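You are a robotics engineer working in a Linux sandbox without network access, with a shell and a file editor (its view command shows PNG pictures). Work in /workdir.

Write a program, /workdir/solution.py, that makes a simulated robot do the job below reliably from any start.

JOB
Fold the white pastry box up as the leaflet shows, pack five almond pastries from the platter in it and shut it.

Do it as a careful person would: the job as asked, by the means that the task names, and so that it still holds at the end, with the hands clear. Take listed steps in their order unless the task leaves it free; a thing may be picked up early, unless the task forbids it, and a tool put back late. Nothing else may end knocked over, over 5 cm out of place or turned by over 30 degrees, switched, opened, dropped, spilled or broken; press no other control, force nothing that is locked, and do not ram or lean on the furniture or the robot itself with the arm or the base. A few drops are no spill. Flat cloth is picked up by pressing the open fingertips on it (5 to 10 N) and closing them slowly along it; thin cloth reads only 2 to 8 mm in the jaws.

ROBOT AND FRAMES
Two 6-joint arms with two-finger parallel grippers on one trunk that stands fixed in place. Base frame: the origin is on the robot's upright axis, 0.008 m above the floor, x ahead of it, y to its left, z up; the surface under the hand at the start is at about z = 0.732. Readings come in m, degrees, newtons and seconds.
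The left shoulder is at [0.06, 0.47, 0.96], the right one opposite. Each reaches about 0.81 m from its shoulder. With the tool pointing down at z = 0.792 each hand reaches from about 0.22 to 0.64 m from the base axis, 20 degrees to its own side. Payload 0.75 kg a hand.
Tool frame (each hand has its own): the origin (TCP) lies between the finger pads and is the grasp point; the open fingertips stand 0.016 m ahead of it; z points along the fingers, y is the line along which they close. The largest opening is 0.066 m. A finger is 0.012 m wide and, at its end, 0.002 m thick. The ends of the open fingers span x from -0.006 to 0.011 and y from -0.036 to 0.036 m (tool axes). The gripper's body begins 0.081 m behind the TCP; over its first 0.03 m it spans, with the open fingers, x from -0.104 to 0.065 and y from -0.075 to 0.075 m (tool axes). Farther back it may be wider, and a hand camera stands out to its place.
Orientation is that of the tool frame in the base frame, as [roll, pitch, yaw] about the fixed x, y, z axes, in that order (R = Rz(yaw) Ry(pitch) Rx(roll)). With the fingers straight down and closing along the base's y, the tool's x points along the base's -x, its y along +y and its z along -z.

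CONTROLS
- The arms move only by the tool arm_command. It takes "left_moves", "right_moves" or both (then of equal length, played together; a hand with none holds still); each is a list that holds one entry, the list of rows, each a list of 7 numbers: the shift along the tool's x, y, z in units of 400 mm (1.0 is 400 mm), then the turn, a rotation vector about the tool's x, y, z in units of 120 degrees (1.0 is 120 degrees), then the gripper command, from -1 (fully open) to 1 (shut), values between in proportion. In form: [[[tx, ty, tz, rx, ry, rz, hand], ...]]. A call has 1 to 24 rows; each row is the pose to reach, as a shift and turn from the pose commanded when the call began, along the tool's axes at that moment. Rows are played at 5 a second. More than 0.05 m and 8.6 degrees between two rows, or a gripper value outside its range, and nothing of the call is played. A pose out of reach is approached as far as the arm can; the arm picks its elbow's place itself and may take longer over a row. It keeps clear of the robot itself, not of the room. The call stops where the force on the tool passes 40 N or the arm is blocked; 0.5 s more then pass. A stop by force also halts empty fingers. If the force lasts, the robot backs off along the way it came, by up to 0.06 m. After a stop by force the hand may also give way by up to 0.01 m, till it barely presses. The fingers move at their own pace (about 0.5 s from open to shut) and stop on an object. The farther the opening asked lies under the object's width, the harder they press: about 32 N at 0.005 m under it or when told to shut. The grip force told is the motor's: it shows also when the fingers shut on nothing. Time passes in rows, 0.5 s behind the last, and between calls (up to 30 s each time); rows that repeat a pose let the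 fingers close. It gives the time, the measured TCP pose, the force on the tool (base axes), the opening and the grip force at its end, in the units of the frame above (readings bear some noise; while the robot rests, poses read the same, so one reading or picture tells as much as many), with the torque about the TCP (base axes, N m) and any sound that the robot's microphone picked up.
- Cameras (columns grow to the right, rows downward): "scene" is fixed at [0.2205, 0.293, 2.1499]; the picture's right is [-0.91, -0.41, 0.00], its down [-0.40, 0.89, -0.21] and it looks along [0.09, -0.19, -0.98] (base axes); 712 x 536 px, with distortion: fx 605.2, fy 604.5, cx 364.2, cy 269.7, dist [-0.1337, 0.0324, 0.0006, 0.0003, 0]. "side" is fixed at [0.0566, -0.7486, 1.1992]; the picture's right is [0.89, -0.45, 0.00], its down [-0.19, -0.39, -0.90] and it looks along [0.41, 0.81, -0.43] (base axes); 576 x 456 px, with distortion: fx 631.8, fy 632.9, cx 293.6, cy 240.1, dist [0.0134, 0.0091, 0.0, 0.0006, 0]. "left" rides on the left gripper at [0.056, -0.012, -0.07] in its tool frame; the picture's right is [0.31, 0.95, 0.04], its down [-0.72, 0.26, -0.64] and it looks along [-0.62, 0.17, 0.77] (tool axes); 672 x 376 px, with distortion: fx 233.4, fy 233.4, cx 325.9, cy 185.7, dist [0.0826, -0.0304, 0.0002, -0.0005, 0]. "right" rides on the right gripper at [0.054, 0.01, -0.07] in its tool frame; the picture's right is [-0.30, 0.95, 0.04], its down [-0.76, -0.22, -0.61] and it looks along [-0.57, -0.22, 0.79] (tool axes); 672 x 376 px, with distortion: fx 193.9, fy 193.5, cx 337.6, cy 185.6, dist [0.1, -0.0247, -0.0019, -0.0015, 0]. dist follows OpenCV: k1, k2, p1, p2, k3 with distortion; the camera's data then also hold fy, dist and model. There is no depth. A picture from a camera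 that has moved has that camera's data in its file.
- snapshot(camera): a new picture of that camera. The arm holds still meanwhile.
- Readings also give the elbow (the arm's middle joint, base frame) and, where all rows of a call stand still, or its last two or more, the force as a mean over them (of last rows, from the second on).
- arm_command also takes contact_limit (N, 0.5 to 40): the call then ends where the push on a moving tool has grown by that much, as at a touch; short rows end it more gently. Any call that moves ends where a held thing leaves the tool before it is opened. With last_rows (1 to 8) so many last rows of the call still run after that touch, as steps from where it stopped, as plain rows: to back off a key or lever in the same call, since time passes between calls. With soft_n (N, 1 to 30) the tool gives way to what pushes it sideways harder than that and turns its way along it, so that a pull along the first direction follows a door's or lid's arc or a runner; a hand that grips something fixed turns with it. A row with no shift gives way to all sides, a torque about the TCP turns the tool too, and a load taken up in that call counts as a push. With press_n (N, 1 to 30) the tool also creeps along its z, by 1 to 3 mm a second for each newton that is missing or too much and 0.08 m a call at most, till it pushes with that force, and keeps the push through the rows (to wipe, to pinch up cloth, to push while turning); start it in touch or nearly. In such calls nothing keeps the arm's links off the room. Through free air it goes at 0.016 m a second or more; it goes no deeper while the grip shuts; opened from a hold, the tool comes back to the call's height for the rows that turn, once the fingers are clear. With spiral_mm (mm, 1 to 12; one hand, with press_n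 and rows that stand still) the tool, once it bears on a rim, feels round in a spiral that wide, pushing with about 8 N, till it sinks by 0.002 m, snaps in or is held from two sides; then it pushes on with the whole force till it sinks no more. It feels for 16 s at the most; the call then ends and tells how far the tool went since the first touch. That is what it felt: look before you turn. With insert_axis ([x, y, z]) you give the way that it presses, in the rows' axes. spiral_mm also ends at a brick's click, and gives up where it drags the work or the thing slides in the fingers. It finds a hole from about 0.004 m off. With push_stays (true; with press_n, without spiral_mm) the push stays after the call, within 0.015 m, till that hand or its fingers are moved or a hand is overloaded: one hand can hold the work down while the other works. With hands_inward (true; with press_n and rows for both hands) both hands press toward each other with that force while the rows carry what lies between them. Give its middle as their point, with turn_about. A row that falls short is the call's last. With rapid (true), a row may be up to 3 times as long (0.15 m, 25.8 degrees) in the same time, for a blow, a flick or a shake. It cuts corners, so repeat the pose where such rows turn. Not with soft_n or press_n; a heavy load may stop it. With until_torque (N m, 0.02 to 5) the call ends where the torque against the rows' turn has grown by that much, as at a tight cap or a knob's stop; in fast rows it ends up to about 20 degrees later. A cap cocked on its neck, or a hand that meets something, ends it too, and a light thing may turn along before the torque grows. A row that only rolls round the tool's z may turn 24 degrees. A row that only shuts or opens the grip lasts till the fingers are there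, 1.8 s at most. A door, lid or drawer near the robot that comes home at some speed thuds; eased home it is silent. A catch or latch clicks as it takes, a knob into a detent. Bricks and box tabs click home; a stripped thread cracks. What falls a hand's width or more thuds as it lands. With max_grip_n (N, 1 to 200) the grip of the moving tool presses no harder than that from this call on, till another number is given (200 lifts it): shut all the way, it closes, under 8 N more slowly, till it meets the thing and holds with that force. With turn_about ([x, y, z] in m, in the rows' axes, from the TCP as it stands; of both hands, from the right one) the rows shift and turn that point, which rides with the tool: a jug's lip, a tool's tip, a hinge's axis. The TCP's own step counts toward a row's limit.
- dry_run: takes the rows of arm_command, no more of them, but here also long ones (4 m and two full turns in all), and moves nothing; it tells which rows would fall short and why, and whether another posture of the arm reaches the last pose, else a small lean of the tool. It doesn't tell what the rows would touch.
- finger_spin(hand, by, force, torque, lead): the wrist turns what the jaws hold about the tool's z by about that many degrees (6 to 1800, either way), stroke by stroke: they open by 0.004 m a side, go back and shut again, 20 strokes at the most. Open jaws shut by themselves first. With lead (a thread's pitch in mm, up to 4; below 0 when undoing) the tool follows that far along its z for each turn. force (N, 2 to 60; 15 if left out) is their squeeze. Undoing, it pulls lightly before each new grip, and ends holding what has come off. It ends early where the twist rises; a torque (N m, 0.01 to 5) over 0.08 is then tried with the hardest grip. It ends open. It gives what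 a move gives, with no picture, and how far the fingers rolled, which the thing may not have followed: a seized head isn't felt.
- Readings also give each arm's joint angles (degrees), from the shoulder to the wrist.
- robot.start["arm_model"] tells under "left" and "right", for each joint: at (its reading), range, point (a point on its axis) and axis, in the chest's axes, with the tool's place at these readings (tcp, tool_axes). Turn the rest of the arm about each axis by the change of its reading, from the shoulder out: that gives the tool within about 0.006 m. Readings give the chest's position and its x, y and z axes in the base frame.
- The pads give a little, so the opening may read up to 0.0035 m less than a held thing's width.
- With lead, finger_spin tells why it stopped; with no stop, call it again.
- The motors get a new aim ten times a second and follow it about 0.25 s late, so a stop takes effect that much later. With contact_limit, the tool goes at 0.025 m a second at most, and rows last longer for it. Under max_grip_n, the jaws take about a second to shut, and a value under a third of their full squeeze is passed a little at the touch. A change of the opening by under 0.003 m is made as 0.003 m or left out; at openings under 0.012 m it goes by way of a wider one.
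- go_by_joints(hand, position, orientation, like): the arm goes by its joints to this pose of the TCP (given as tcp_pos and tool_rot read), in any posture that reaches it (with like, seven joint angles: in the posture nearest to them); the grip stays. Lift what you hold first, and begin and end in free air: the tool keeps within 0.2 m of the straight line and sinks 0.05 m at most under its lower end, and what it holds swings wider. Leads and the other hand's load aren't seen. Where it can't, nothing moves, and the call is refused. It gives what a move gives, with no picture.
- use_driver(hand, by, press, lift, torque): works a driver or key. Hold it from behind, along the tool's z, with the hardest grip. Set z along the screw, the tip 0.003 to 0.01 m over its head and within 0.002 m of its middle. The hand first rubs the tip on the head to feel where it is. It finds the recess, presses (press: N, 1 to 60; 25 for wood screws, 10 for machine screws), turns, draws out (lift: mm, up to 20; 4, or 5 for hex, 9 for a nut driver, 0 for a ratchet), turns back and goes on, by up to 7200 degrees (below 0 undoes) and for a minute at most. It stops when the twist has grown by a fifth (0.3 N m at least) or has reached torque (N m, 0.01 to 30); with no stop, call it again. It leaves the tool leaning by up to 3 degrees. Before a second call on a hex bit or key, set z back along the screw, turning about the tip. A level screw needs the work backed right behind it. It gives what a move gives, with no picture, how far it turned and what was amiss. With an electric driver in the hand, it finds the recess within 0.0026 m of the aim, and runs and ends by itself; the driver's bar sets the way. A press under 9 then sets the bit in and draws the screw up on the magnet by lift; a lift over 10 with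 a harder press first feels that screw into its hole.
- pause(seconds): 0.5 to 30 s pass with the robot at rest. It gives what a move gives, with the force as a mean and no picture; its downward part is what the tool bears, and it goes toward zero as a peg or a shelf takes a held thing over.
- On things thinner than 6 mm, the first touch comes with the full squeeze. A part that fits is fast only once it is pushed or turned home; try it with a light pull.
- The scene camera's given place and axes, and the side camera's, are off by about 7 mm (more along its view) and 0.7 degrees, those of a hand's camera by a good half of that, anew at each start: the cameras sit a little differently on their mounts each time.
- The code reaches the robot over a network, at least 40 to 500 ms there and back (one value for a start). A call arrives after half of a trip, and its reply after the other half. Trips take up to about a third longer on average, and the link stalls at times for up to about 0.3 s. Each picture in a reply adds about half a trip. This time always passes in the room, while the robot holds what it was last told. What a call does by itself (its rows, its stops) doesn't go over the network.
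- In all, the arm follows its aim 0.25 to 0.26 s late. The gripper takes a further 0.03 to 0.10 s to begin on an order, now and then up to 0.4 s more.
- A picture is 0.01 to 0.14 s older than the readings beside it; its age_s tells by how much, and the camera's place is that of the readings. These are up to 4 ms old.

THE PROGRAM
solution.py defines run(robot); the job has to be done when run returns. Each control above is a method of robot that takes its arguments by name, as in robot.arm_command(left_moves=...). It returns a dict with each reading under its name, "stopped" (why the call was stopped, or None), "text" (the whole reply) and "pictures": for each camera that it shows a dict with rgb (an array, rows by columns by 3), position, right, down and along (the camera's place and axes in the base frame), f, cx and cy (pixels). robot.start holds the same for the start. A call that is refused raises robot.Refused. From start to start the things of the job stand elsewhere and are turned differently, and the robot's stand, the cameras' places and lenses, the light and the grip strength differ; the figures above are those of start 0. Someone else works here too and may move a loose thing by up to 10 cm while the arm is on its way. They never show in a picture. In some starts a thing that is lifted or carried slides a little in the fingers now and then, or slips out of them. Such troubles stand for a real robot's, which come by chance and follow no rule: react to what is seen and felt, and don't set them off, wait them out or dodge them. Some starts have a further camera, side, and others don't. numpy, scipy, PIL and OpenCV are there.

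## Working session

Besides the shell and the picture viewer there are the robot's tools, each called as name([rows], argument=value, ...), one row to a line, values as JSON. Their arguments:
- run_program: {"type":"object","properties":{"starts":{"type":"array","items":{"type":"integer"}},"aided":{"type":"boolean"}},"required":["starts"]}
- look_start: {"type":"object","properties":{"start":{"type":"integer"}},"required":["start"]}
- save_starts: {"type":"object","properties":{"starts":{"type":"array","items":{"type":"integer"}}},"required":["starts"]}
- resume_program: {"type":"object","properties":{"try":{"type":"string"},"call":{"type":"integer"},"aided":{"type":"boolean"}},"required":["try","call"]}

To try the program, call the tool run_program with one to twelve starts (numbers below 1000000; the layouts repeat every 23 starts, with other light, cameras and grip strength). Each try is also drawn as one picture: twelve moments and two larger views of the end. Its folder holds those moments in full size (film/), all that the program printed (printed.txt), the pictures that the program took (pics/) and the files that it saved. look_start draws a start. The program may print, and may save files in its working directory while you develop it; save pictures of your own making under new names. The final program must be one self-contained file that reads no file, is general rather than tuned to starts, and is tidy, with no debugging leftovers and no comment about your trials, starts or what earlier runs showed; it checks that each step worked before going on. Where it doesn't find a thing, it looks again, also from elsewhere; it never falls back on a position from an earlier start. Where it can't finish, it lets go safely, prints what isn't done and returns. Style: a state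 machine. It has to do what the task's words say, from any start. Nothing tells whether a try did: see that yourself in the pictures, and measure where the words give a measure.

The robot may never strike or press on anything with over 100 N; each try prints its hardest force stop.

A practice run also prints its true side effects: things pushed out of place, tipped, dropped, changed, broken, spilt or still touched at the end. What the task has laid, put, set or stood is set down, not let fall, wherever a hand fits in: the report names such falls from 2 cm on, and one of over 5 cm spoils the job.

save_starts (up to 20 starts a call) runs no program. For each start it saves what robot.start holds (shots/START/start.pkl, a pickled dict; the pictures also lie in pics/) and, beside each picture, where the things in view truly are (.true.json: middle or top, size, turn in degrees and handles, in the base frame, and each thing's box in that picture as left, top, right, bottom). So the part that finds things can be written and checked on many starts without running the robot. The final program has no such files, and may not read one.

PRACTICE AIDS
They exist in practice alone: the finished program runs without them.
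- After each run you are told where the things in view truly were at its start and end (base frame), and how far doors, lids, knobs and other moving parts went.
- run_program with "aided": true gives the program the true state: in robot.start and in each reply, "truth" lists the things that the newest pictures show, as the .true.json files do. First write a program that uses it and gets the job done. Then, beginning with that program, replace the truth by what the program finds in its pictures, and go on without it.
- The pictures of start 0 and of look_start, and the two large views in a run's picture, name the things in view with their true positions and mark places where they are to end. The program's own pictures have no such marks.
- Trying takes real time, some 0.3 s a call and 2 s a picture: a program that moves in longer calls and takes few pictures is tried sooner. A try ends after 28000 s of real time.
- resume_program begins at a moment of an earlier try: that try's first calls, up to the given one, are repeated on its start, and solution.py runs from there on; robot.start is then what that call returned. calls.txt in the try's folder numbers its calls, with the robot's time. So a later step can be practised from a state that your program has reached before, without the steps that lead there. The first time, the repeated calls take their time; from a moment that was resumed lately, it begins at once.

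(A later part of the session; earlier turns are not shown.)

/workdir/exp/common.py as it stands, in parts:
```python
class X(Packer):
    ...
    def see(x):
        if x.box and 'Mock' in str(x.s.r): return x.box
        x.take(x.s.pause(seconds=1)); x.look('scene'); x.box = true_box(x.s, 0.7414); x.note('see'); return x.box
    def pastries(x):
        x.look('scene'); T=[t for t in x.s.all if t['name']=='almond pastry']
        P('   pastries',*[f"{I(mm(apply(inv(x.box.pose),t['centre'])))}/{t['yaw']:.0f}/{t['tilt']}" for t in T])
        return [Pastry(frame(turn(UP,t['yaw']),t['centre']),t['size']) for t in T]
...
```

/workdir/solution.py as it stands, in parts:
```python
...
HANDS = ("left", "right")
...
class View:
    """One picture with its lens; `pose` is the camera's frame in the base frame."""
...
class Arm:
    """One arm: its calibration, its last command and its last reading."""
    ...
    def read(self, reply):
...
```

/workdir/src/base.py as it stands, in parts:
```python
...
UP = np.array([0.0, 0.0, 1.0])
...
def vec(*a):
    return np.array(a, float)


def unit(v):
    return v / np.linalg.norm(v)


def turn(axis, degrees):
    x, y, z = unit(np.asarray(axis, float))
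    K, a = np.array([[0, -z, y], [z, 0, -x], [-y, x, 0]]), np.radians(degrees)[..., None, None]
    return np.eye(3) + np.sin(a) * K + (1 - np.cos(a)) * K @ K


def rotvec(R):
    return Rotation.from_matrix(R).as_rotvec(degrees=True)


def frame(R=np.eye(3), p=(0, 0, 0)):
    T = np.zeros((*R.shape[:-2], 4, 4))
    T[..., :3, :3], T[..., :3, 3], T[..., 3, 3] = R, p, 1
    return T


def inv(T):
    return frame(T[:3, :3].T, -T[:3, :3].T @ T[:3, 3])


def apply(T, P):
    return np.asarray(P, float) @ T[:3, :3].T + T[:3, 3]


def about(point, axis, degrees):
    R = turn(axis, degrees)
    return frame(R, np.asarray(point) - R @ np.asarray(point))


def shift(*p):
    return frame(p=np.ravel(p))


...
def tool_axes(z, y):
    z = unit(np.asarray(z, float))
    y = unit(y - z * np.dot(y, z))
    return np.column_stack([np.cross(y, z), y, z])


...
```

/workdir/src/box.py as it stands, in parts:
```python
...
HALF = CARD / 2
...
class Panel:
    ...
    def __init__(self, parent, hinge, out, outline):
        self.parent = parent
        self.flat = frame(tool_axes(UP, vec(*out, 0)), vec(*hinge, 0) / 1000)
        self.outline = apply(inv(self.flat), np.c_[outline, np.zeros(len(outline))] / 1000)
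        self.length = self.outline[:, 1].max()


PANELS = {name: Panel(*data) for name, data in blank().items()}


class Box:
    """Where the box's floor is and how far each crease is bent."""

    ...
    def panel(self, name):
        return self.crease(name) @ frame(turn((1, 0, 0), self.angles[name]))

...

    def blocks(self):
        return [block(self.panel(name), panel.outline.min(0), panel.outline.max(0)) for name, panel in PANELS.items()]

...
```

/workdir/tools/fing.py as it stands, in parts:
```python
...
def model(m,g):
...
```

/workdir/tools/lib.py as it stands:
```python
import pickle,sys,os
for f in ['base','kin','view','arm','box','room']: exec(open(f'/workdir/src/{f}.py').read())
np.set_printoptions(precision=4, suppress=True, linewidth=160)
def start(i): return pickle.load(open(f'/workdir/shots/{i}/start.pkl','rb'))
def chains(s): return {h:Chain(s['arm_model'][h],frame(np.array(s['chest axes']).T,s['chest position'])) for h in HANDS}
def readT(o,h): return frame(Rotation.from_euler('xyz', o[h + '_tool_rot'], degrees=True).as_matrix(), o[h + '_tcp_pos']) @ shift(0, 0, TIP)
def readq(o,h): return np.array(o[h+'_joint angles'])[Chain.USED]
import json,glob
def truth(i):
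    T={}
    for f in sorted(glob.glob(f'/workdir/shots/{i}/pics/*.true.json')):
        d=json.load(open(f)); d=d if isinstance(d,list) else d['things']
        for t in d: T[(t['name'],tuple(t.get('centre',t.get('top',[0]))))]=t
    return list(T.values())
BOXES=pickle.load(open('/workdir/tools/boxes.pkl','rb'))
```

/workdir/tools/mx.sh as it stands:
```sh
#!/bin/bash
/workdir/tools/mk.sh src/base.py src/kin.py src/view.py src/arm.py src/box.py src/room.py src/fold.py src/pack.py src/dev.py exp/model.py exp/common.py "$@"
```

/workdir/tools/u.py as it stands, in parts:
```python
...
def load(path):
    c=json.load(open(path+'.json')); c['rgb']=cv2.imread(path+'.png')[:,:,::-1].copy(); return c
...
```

View /tmp/a.png

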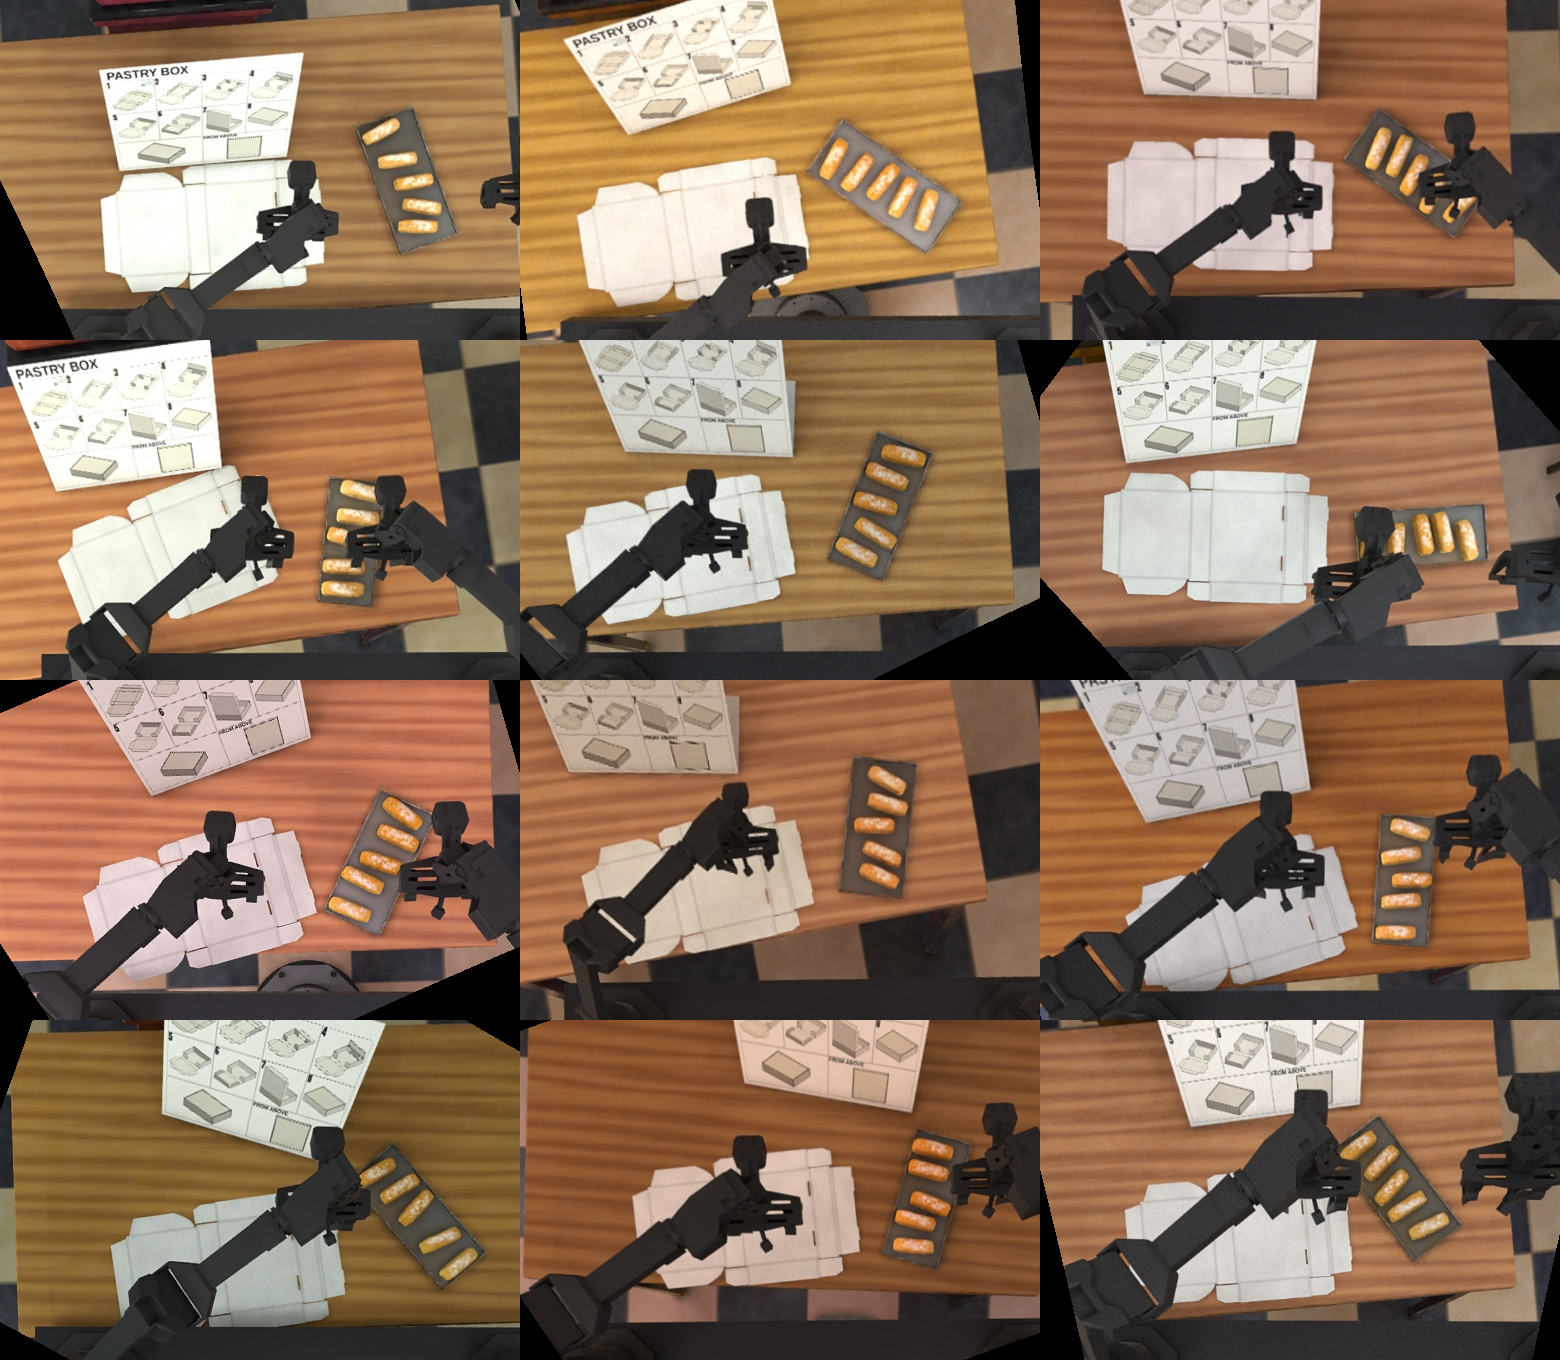

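```bash
cd /workdir && python3 - <<'E'
exec(open('/workdir/tools/lib.py').read())
from PIL import Image
ims=[start(i)['pictures'][h]['rgb'] for i,h in ((0,'left'),(3,'left'),(6,'left'),(7,'left'),(10,'left'),(3,'right'),(6,'right'),(10,'right'))]
fs=sorted(glob.glob('runs/059_start2/pics/*right.png')); print(len(fs))
ims+=[np.array(Image.open(fs[k]))[...,:3] for k in (3,9,10,15)]
ims=[cv2.resize(np.asarray(i),(504,282),interpolation=cv2.INTER_AREA) for i in ims]
Image.fromarray(np.vstack([np.hstack(ims[k:k+3]) for k in range(0,12,3)]).astype(np.uint8)).save('/tmp/a.png')
for i in range(12):
    s=start(i)
    print(i,*[f"{h} f{View(s['pictures'][h]).focal[0]:.0f} {(Arm(h,s).mount[:3,3]*1000).round()} {Arm(h,s).mount[:3,2].round(2)}" for h in HANDS], np.round(s['left_tcp_pos'],2),np.round(s['right_tcp_pos'],2))
E
ls runs/004_start2; sed -n '/def main/,$p' runs/004_start2/solution.py | head -60
```

```text
18
0 left f233 [ 57. -12. -87.] [-0.62  0.17  0.77] right f194 [ 55.   9. -85.] [-0.57 -0.22  0.79] [0.34 0.08 1.01] [ 0.41 -0.36  1.  ]
1 left f192 [ 56.  -9. -85.] [-0.51  0.16  0.85] right f218 [ 49.   6. -85.] [-0.62 -0.12  0.77] [0.33 0.12 1.03] [ 0.32 -0.72  0.97]
2 left f254 [ 52.  -7. -89.] [-0.59  0.19  0.78] right f207 [ 51.  12. -81.] [-0.63 -0.22  0.75] [0.33 0.12 1.  ] [ 0.36 -0.21  1.03]
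3 left f234 [ 48. -18. -88.] [-0.62  0.14  0.77] right f150 [ 49.  11. -81.] [-0.61 -0.22  0.76] [0.33 0.12 1.05] [ 0.33 -0.12  1.05]
4 left f186 [ 45. -12. -84.] [-0.55  0.21  0.81] right f164 [ 47.  16. -82.] [-0.53 -0.21  0.82] [0.37 0.19 0.97] [ 0.33 -0.71  0.98]
5 left f219 [ 47. -18. -84.] [-0.61  0.11  0.78] right f172 [ 50.   9. -86.] [-0.64 -0.1   0.76] [0.27 0.11 1.06] [ 0.3  -0.19  1.08]
6 left f179 [ 55. -16. -88.] [-0.59  0.22  0.77] right f215 [ 53.  13. -87.] [-0.58 -0.17  0.8 ] [0.39 0.14 0.96] [ 0.38 -0.23  1.02]
7 left f168 [ 49.  -6. -87.] [-0.53  0.19  0.83] right f200 [ 45.  17. -83.] [-0.55 -0.22  0.81] [0.4  0.13 0.97] [ 0.32 -0.72  1.05]
8 left f154 [ 52. -17. -84.] [-0.59  0.17  0.79] right f170 [ 50.  11. -86.] [-0.56 -0.12  0.82] [0.34 0.11 1.03] [ 0.42 -0.22  0.99]
9 left f182 [ 55. -14. -88.] [-0.52  0.16  0.84] right f167 [ 52.  10. -85.] [-0.54 -0.1   0.83] [0.35 0.02 1.02] [ 0.39 -0.4   1.08]
10 left f238 [ 52. -15. -86.] [-0.56  0.19  0.81] right f245 [ 47.  12. -82.] [-0.63 -0.17  0.75] [0.35 0.07 0.99] [ 0.4  -0.33  0.98]
11 left f155 [ 51. -13. -89.] [-0.51  0.14  0.85] right f216 [ 52.  13. -86.] [-0.62 -0.22  0.76] [0.35 0.08 1.04] [ 0.36 -0.22  1.06]
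calls.txt
film
film.png
log.pkl
out.txt
pics
printed.txt
solution.py
```

View /tmp/a.png

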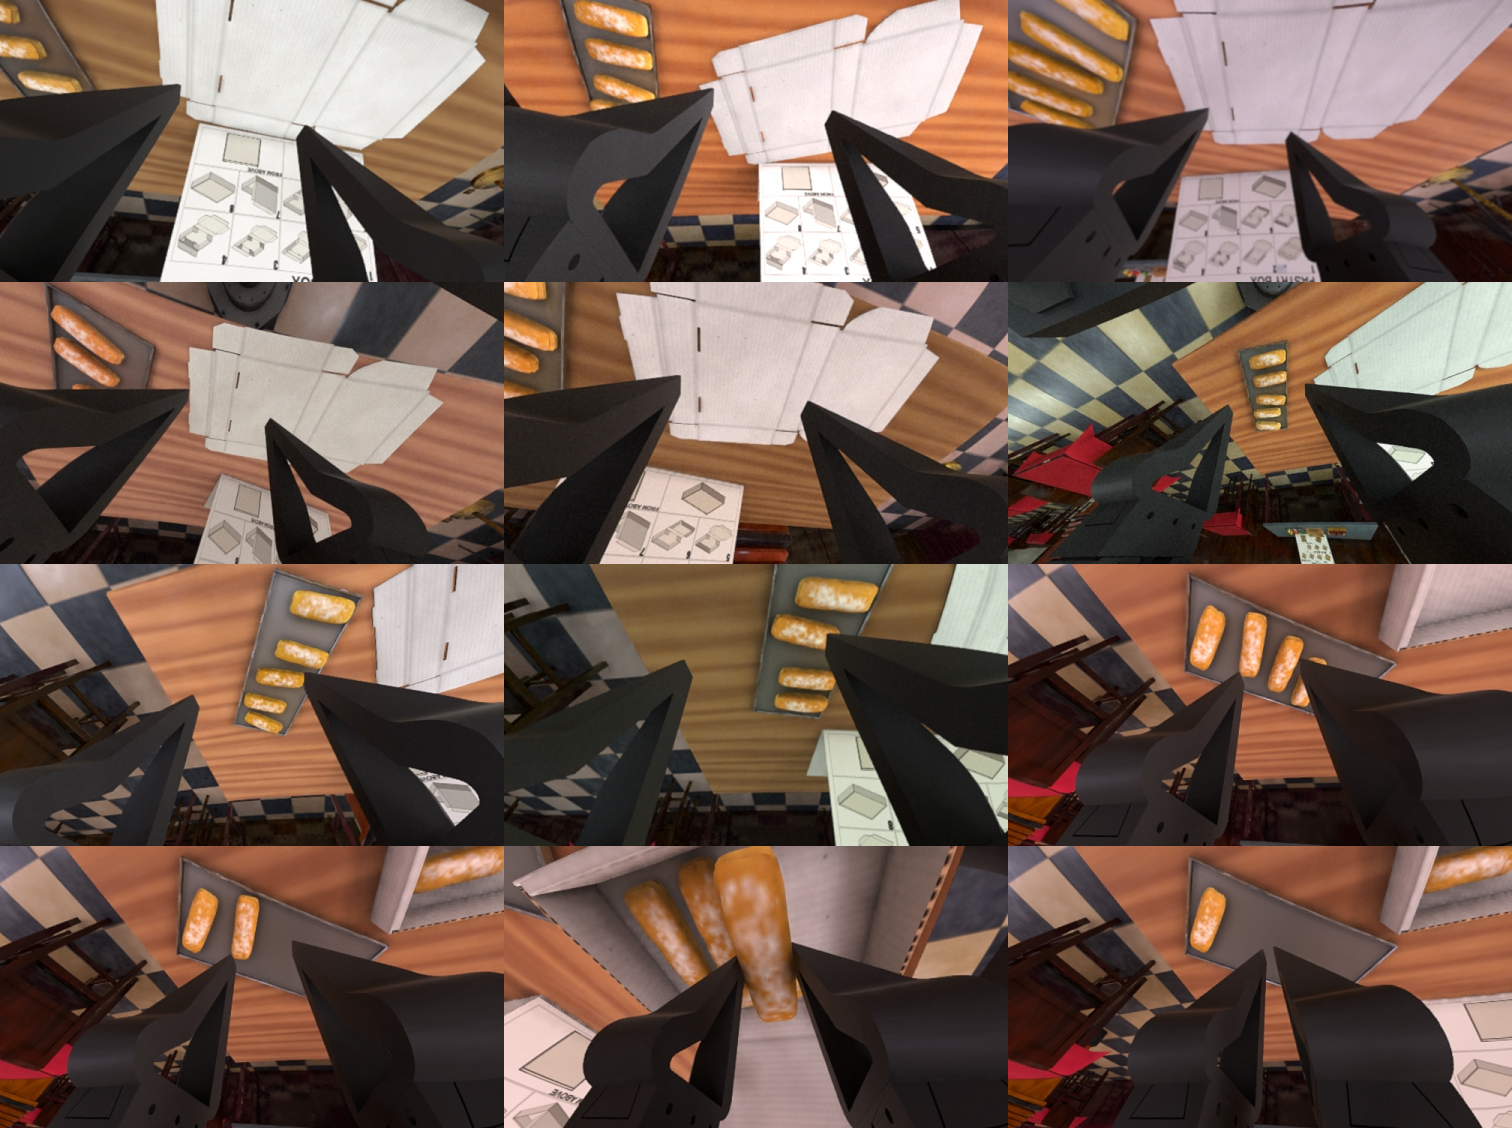

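```bash
cd /workdir && cp /tmp/allv.pkl tools/allv.pkl; cat >> src/base.py <<'E'


def motion(x):
    """A turn (rotation vector, degrees) and a shift (mm) as a frame."""
    return frame(Rotation.from_rotvec(x[:3], degrees=True).as_matrix(), np.asarray(x[3:]) / 1000)


def amounts(T):
    return np.r_[rotvec(T[:3, :3]), 1000 * T[:3, 3]]
E
cat > src/view.py <<'E'


class View:
    """One picture with its lens; `pose` is the camera's frame in the base frame."""

    def __init__(self, picture):
        self.rgb = cv2.GaussianBlur(np.asarray(picture["rgb"]).astype(np.float32), (0, 0), 0.6)
        axes = np.column_stack([picture["right"], picture["down"], picture["along"]])
        self.pose = frame(Rotation.from_matrix(axes).as_matrix(), picture["position"])
        self.focal = vec(picture["f"], picture.get("fy", picture["f"]))
        self.centre = vec(picture["cx"], picture["cy"])
        self.dist = np.asarray(picture.get("dist", np.zeros(5)), float)
        self.size = vec(self.rgb.shape[1], self.rgb.shape[0])
        radii = np.arange(0, 3, 0.01)
        self.widest = radii[self.bend(np.outer(radii, (1, 0)))[:, 0].argmax()]
        self.posture = self.palette = None

    def bend(self, xy):
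        k1, k2, p1, p2, k3 = self.dist
        x, y = xy[..., 0], xy[..., 1]
        r = x * x + y * y
        gain = 1 + r * (k1 + r * (k2 + r * k3))
        return np.stack([x * gain + 2 * p1 * x * y + p2 * (r + 2 * x * x),
                         y * gain + p1 * (r + 2 * y * y) + 2 * p2 * x * y], -1)

    def pixels(self, points):
        P = apply(inv(self.pose), points)
        xy = P[..., :2] / np.maximum(P[..., 2:], 1e-4)
        over = np.maximum(np.linalg.norm(xy, axis=-1, keepdims=True) / self.widest, 1)
        return self.bend(xy / over) * over * self.focal + self.centre

    def inside(self, pixels):
        return ((pixels > 2) & (pixels < self.size - 3)).all(-1)

    def colours(self, pixels):
        """The colours at these pixels; black outside the picture."""
        return sample(self.rgb, pixels) * self.inside(pixels)[..., None]


def sample(image, pixels, kind=cv2.INTER_LINEAR):
    flat = np.clip(pixels.reshape(-1, 2), -9, 9999).astype(np.float32)
    count = len(flat)
    flat = np.resize(flat, (count // 1000 + 1, 1000, 2))
    out = cv2.remap(image, flat, None, kind, borderMode=cv2.BORDER_REPLICATE)
    return out.reshape(-1, *image.shape[2:])[:count].reshape(*pixels.shape[:-1], *image.shape[2:])


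def ramp(x, low, high):
    return np.clip((x - low) / (high - low), 0, 1).astype(np.float32)


class Palette:
    """How a camera shows the white card and the wooden table."""

    def __init__(self, colours):
        colours = colours.reshape(-1, 3)
        colours = colours[colours[:, 0] > 0.4 * np.percentile(colours[:, 0], 98)]
        tint = colours[:, 2] / colours[:, 0]
        split = np.percentile(tint, (3, 97)).mean()
        for _ in range(10):
            split = (tint[tint < split].mean() + tint[tint > split].mean()) / 2
        pale = colours[tint > split]
        self.wood = np.median(colours[tint < split], axis=0)
        self.card = np.median(pale[pale[:, 0] >= np.median(pale[:, 0])], axis=0)

    def white(self, rgb):
        """1 on well-lit card, 0 on wood and on black."""
        mix = vec(-self.wood[2] / self.wood[0], 0, 1)
        return (rgb @ mix / (self.card @ mix)).astype(np.float32)

    def bright(self, rgb):
        return rgb[..., 0] / self.card[0]

    def grey(self, rgb):
        """1 on anything colourless, 0 on wood."""
        return self.white(rgb) / np.maximum(self.bright(rgb), 0.05)


class Map:
    """A picture laid out on the xy plane of `pose`, between two corners."""

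    def __init__(self, view, pose, low, high, cell=0.002):
        self.pose, self.low, self.cell = pose, vec(*low), cell
        self.eye = apply(inv(pose), view.pose[:3, 3])
        x, y = np.meshgrid(np.arange(low[0], high[0], cell), np.arange(low[1], high[1], cell))
        self.points = apply(pose, np.stack([x, y, 0 * x], -1))
        self.rgb = view.colours(view.pixels(self.points))
        if view.palette:
            self.white, self.bright = view.palette.white(self.rgb), view.palette.bright(self.rgb)
            self.grey = ramp(view.palette.grey(self.rgb), 0.3, 0.7)
            self.card = self.grey * ramp(self.bright, 0.3, 0.5)
            self.wood = (1 - self.grey) * ramp(self.bright, 0.15, 0.3)

    def cells(self, points):
        """Where the camera sees these points against the plane."""
        P = apply(inv(self.pose), points) - self.eye
        return (self.eye[:2] + P[..., :2] * self.eye[2] / np.maximum(-P[..., 2:], 0.02) - self.low) / self.cell

    def draw(self, faces):
        """An image of the labels of (label, corners) faces, the later ones on top."""
        image = np.zeros(self.rgb.shape[:2], np.uint8)
        for label, corners in faces:
            cv2.fillPoly(image, [np.round(16 * self.cells(corners)).astype(np.int32)], label, shift=4)
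        return image

    def match(self, evidence, stencil, reach):
        """The best sum of the evidence under a stencil that is shifted by up to `reach`, and that shift."""
        n = int(reach / self.cell)
        sums = cv2.matchTemplate(np.pad(evidence, n).astype(np.float32), stencil.astype(np.float32), cv2.TM_CCORR)
        _, best, _, at = cv2.minMaxLoc(sums)
        return best, shift(self.pose[:3, :2] @ (vec(*at) - n) * self.cell)
E
python3 - <<'E'
s=open('src/box.py').read()
s=s.replace('''        self.length = self.outline[:, 1].max()
''','''        self.length = self.outline[:, 1].max()
        marks, ways = [], []
        for a, b in zip(self.outline, np.roll(self.outline, -1, 0)):
            count = int(np.linalg.norm(b - a) / 0.004)
            marks.extend(np.linspace(a, b, count + 1)[1:-1])
            ways.extend([unit(b - a)] * (count - 1))
        self.marks, self.ways = np.array(marks), np.array(ways)
''')
s=s.replace('''    def blocks(self):''','''    def faces(self, eye):
        """For each panel, the frame of the face that is seen from the eye."""
        frames = {name: self.panel(name) for name in PANELS}
        return {name: T @ shift(0, 0, np.copysign(HALF, (eye - T[:3, 3]) @ T[:3, 2])) for name, T in frames.items()}

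    def drawing(self, eye):
        """The (label, corners) of the faces seen from the eye, hindmost first."""
        faces = [(k, apply(T, PANELS[name].outline)) for k, (name, T) in enumerate(self.faces(eye).items(), 1)]
        return sorted(faces, key=lambda face: face[1][:, 2].mean() - 0.1 * np.linalg.norm(face[1].mean(0) - eye))

    def blocks(self):''')
open('src/box.py','w').write(s)
open('src/see.py','w').write('''

def around(view, box, margin, cell):
    """A map of the table under and round the box."""
    pose = frame(tool_axes(UP, np.cross(UP, box.pose[:3, 0])), box.pose[:3, 3])
    rim = apply(inv(pose), box.rim())[:, :2]
    return Map(view, pose, rim.min(0) - margin, rim.max(0) + margin, cell)


def search_box(view, box, reach, yaws):
    """The box shifted and turned on the table to where it covers the most card and the least wood."""
    chart, options = around(view, box, reach + 0.05, 0.005), []
    evidence = chart.card * ramp(chart.bright, 0.4, 0.8) - chart.wood
    for yaw in yaws:
        turned = Box(about(box.pose[:3, 3], UP, yaw) @ box.pose, box.angles)
        stencil = (chart.draw(turned.drawing(view.pose[:3, 3])) > 0).astype(np.float32)
        score, move = chart.match(evidence, stencil - 0.8 * cv2.blur(stencil, (11, 11)), reach)
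        options.append((score, move @ turned.pose))
    return Box(max(options, key=lambda option: option[0])[1], box.angles)


def edge_marks(box, eye, along=0.0):
    return np.vstack([apply(T, PANELS[name].marks + along * PANELS[name].ways) for name, T in box.faces(eye).items()])


def outline(view, box):
    """Which edge marks lie on the box's outline in this view, their pixels and their outward normals."""
    eye, chart = view.pose[:3, 3], around(view, box, 0.08, 0.002)
    image, marks, ahead = chart.draw(box.drawing(eye)), edge_marks(box, eye), edge_marks(box, eye, 1e-4)
    labels = np.concatenate([[k] * len(panel.marks) for k, panel in enumerate(PANELS.values(), 1)])

    def across(a, b):
        return (b - a)[:, ::-1] * (1, -1) / (np.linalg.norm(b - a, axis=1, keepdims=True) + 1e-12)

    cells, pixels = chart.cells(marks), view.pixels(marks)
    normals = across(cells, chart.cells(ahead))
    seen = {k: sample(image, cells + k * normals, cv2.INTER_NEAREST) for k in (-4, -2, 2, 4)}
    side = sum(s * ((seen[2 * s] == 0) & (seen[4 * s] == 0) & (seen[-2 * s] == labels)) for s in (-1, 1))
    keep = np.flatnonzero((side != 0) & view.inside(pixels))
    return keep, pixels[keep], -(side[:, None] * across(pixels, view.pixels(ahead)))[keep]


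def find_edges(view, box, radius):
    """Seek the card's edge within `radius` pixels of the outline: marks, pixels found, normals, and marks in plain view."""
    keep, pixels, normals = outline(view, box)
    steps = np.arange(-radius - 3, radius + 3.01, 0.25)
    rgb = view.colours(pixels[:, None] + normals[:, None] * steps[:, None])
    white, bright = view.palette.white(rgb), view.palette.bright(rgb)
    wood = (view.palette.grey(rgb) < 0.45) & (bright > 0.22)
    drop, steps = (white[:, 8:-16] - white[:, 16:-8]) * wood[:, 24:], steps[12:-12]
    peak = drop.max(1, keepdims=True)
    weights = np.maximum(drop - 0.6 * peak, 0) * (np.abs(steps - steps[drop.argmax(1), None]) < 2)
    offsets, found = weights @ steps / (weights.sum(1) + 1e-9), peak[:, 0] > 0.15
    plain = wood[:, len(steps) // 2 + 24] | (bright[:, len(steps) // 2:][:, :25].min(1) > 0.5)
    return keep[found], (pixels + normals * offsets[:, None])[found], normals[found], plain.sum()


def align(model, views, spread, radii):
    """Fit the box `model(x)` to the views, x being about 0 within `spread`.

    Gives x, its information matrix, and how many marks fit and are in plain view.
    """
    x = np.zeros(len(spread))
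    for radius in radii:
        edges = [find_edges(view, model(x), radius) for view in views]

        def misfit(x):
            box = model(x)
            return np.concatenate([((view.pixels(edge_marks(box, view.pose[:3, 3])[keep]) - found) * normals).sum(1)
                                   for view, (keep, found, normals, _) in zip(views, edges)])

        errors, step = misfit(x), 0 * x
        J = np.column_stack([(misfit(x + 0.01 * e) - errors) / 0.01 for e in np.eye(len(x))])
        for scale in np.geomspace(radius, max(0.6, radius / 6), 8):
            weights = 1 / (1 + ((errors + J @ step) / scale) ** 2)
            information = J.T * weights @ J
            step = -np.linalg.solve(information + np.diag((2 * scale / spread) ** 2),
                                    J.T * weights @ errors + x * (2 * scale / spread) ** 2)
        x = x + step
    return x, information, (np.abs(misfit(x)) < 1).sum(), sum(edge[3] for edge in edges)
''')
E
sed -i "s/'box','room'\]/'box','room','see']/" tools/lib.py
cat > /tmp/t1.py <<'E'
exec(open('/workdir/tools/lib.py').read())
import time
for i in range(12):
    s=start(i); out=[]
    for cam in ('scene','left'):
        v=View(s['pictures'][cam]); t=time.time()
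        v.palette=Palette(Map(v,shift(0,0,.74),(.25,-.35),(.62,.55),.005).rgb)
        if cam=='scene':
            b=search_box(v,Box(shift(.42,.15,.742)),.25,range(-40,41,4))
            x,H,n,m=align(lambda x:Box(b.pose@motion([0,0,*x])),[v],vec(3,10,10,10),(6,3,2)); B=b.pose@motion([0,0,*x]); B0=B
        else:
            b=search_box(v,Box(B0),.07,range(-9,10,3))
            mod=lambda x:Box(v.pose@motion(x)@inv(v.pose)@b.pose)
            x,H,n,m=align(mod,[v],vec(4,4,4,20,20,20),(24,14,8,5,3,2)); B=mod(x).pose
        out+=[v.palette.card.round(),v.palette.wood.round(),n,m,amounts(inv(BOXES[i])@B).round(0),round(time.time()-t,1)]
    print(i,*out)
E
python3 /tmp/t1.py
```

```text
0 [254. 255. 249.] [164. 124.  80.] 254 292 [-0. -0.  0.  4. -1. -4.] 0.2 [236. 235. 231.] [145. 107.  69.] 165 208 [ -0.   1.   0. -13.   2.   6.] 0.2
1 [253. 245. 231.] [203. 149.  74.] 327 330 [  0.  -0.   0. -10.   5.   3.] 0.1 [255. 255. 255.] [217. 165.  83.] 358 360 [ 0.  0. -4. 11. -5. -0.] 0.2
2 [227. 211. 207.] [153.  98.  65.] 320 325 [-0.  0. -1. 21. 18. 27.] 0.1 [201. 183. 186.] [136.  85.  55.] 225 226 [-1.  2. -0. -9. -8. -5.] 0.2
3 [245. 248. 233.] [182. 122.  77.] 267 305 [  0.  -0.   0. -11.  22. -13.] 0.1 [252. 237. 237.] [199. 118.  70.] 293 308 [ 0. -2.  2.  8.  9.  2.] 0.2
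4 [226. 229. 223.] [155. 118.  72.] 336 339 [  0.  -0.   0. -12.   6.  -0.] 0.1 [252. 245. 232.] [172. 122.  78.] 299 300 [ -1.   4.   0. -14.  -2. -16.] 0.2
5 [221. 226. 221.] [165. 118.  87.] 368 368 [ 0. -0.  0.  9. 14.  5.] 0.1 [219. 215. 214.] [159. 110.  89.] 310 314 [ -2.   1.   3. -12.  -4. -12.] 0.2
6 [230. 209. 210.] [192. 117.  86.] 255 277 [  0.  -0.   0.  -3. -11.   6.] 0.2 [204. 186. 196.] [172. 105.  74.] 212 215 [ 2.  1.  4.  0. 17. -1.] 0.2
7 [214. 197. 177.] [162. 103.  68.] 276 278 [ 0. -0.  1.  5. -4.  3.] 0.1 [200. 191. 181.] [158. 106.  83.] 239 282 [ 3. -7. -2. 36.  5.  8.] 0.2
8 [199. 195. 194.] [156.  95.  52.] 250 261 [  0.  -0.   0. -11.  -0. -14.] 0.2 [219. 233. 233.] [168. 117.  62.] 317 322 [-1. -0.  0. -1. -5. -0.] 0.2
9 [182. 190. 184.] [130.  96.  48.] 233 234 [-0. -0. -0.  3. 10. 16.] 0.1 [194. 180. 187.] [139.  93.  54.] 257 256 [-0. -1.  1. -0. -5. -2.] 0.2
10 [214. 186. 172.] [127.  78.  43.] 306 316 [ 0. -0.  1. 19. -2. -1.] 0.2 [226. 209. 204.] [137.  91.  58.] 204 231 [ -0.   1.  -1. -12.  -1.  -1.] 0.2
11 [216. 213. 207.] [164. 114.  78.] 250 278 [ 0. -0. -0. 10.  0. 12.] 0.1 [196. 193. 188.] [153. 106.  76.] 324 329 [-1. -0. -0. -2. -9.  1.] 0.2
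```

```bash
cd /workdir && wc -l src/*.py && python3 - <<'E'
import pickle
a=pickle.load(open('tools/allv.pkl','rb'))
for k,v in a.items(): print(k,len(v),list(v[0].keys()),[x['tag'] for x in v][:30])
E
```

```text
  184 src/arm.py
   81 src/base.py
   95 src/box.py
   58 src/dev.py
  465 src/fold.py
   74 src/kin.py
   45 src/pack.py
  176 src/room.py
   80 src/see.py
  111 src/view.py
 1369 total
(2, 'left') 29 ['tag', 'q', 'lag', 'tau', 'T', 'X', 'n', 'res', 'cam', 'F', 'pts', 'nrm', 'pic'] ['view', 'view', 'view', 'view', 'view', 'view', 'view', 'view', 'view', 'view', 'view', 'view', 'view', 'view', 'view', 'view', 'view', 'view', 'view', 'view', 'gap', 'gap', 'gap', 'gap', 'gap', 'press', 'press', 'press', 'press']
(2, 'right') 10 ['tag', 'q', 'lag', 'tau', 'T', 'X', 'n', 'res', 'cam', 'F', 'pts', 'nrm', 'pic'] ['view', 'view', 'view', 'view', 'view', 'view', 'view', 'view', 'view', 'view']
(6, 'left') 34 ['tag', 'q', 'lag', 'tau', 'T', 'X', 'n', 'res', 'cam', 'F', 'pts', 'nrm', 'pic'] ['view', 'view', 'view', 'view', 'view', 'view', 'view', 'view', 'view', 'view', 'view', 'view', 'view', 'view', 'view', 'view', 'view', 'view', 'view', 'view', 'gap', 'gap', 'gap', 'gap', 'gap', 'press', 'press', 'press', 'press', 'press']
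(6, 'right') 10 ['tag', 'q', 'lag', 'tau', 'T', 'X', 'n', 'res', 'cam', 'F', 'pts', 'nrm', 'pic'] ['view', 'view', 'view', 'view', 'view', 'view', 'view', 'view', 'view', 'view']
(9, 'left') 34 ['tag', 'q', 'lag', 'tau', 'T', 'X', 'n', 'res', 'cam', 'F', 'pts', 'nrm', 'pic'] ['view', 'view', 'view', 'view', 'view', 'view', 'view', 'view', 'view', 'view', 'view', 'view', 'view', 'view', 'view', 'view', 'view', 'view', 'view', 'view', 'gap', 'gap', 'gap', 'gap', 'gap', 'press', 'press', 'press', 'press', 'press']
(9, 'right') 10 ['tag', 'q', 'lag', 'tau', 'T', 'X', 'n', 'res', 'cam', 'F', 'pts', 'nrm', 'pic'] ['view', 'view', 'view', 'view', 'view', 'view', 'view', 'view', 'view', 'view']
```

```bash
cd /workdir; python3 - <<'E'
exec(open('/workdir/tools/lib.py').read())
from PIL import Image
ims=[]
for i in range(12):
    s=start(i); v=View(s['pictures']['scene'])
    v.palette=p=Palette(Map(v,shift(0,0,.74),(.25,-.35),(.62,.55),.005).rgb)
    b=search_box(v,Box(shift(.42,.15,.742)),.25,range(-40,41,4))
    x,H,n,m=align(lambda x:Box(b.pose@motion([0,0,*x])),[v],vec(3,10,10,10),(6,3,2)); B=b.pose@motion([0,0,*x])
    v.pose=BOXES[i]@inv(B)@v.pose
    ps=[t for t in truth(i) if t['name']=='almond pastry']
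    c=np.vstack([Map(v,frame(turn(UP,t['yaw']),t['centre']),(-.04,-.012),(.04,.012)).rgb.reshape(-1,3) for t in ps]); c=c[c[:,0]>100]
    g=np.vstack([Map(v,frame(turn(UP,t['yaw']),t['centre']),(-.03,.024),(.03,.028)).rgb.reshape(-1,3) for t in ps])
    print(i,p.card.round(),p.wood.round(),'pastry',np.median(c,0).round(),'platter',np.median(g,0).round(), p.grey(np.median(g,0)).round(2))
    m=Map(v,shift(np.mean([t['centre'] for t in ps],0)),(-.19,-.19),(.19,.19),.0015)
    r=m.rgb/p.card; w=p.wood/p.card
    f=np.clip((r[...,0]+r[...,1])/2-r[...,2],0,1)/((w[0]+w[1])/2-w[2])
    ims.append(np.vstack([m.rgb,np.repeat(np.clip(f*110,0,255)[...,None],3,2)]))
Image.fromarray(np.vstack([np.hstack(ims[k:k+6]) for k in (0,6)]).astype(np.uint8)).save('/tmp/a.png')
E
```

```text
0 [254. 255. 249.] [164. 124.  80.] pastry [249. 210. 148.] platter [94. 88. 80.] 0.74
1 [253. 245. 231.] [203. 149.  74.] pastry [253. 209. 146.] platter [128. 113. 104.] 0.82
2 [227. 211. 207.] [153.  98.  65.] pastry [231. 179. 126.] platter [72. 62. 53.] 0.63
3 [245. 248. 233.] [182. 122.  77.] pastry [240. 197. 137.] platter [91. 81. 62.] 0.48
4 [226. 229. 223.] [155. 118.  72.] pastry [195. 158. 117.] platter [80. 69. 56.] 0.44
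5 [221. 226. 221.] [165. 118.  87.] pastry [239. 196. 137.] platter [96. 79. 55.] 0.09
6 [230. 209. 210.] [192. 117.  86.] pastry [235. 171. 118.] platter [100.  82.  76.] 0.67
7 [214. 197. 177.] [162. 103.  68.] pastry [221. 153.  97.] platter [79. 59. 47.] 0.44
8 [199. 195. 194.] [156.  95.  52.] pastry [235. 176. 125.] platter [80. 71. 62.] 0.68
9 [182. 190. 184.] [130.  96.  48.] pastry [183. 151. 100.] platter [68. 64. 57.] 0.73
10 [214. 186. 172.] [127.  78.  43.] pastry [213. 139.  87.] platter [60. 46. 35.] 0.51
11 [216. 213. 207.] [164. 114.  78.] pastry [208. 166. 117.] platter [77. 69. 56.] 0.51
```

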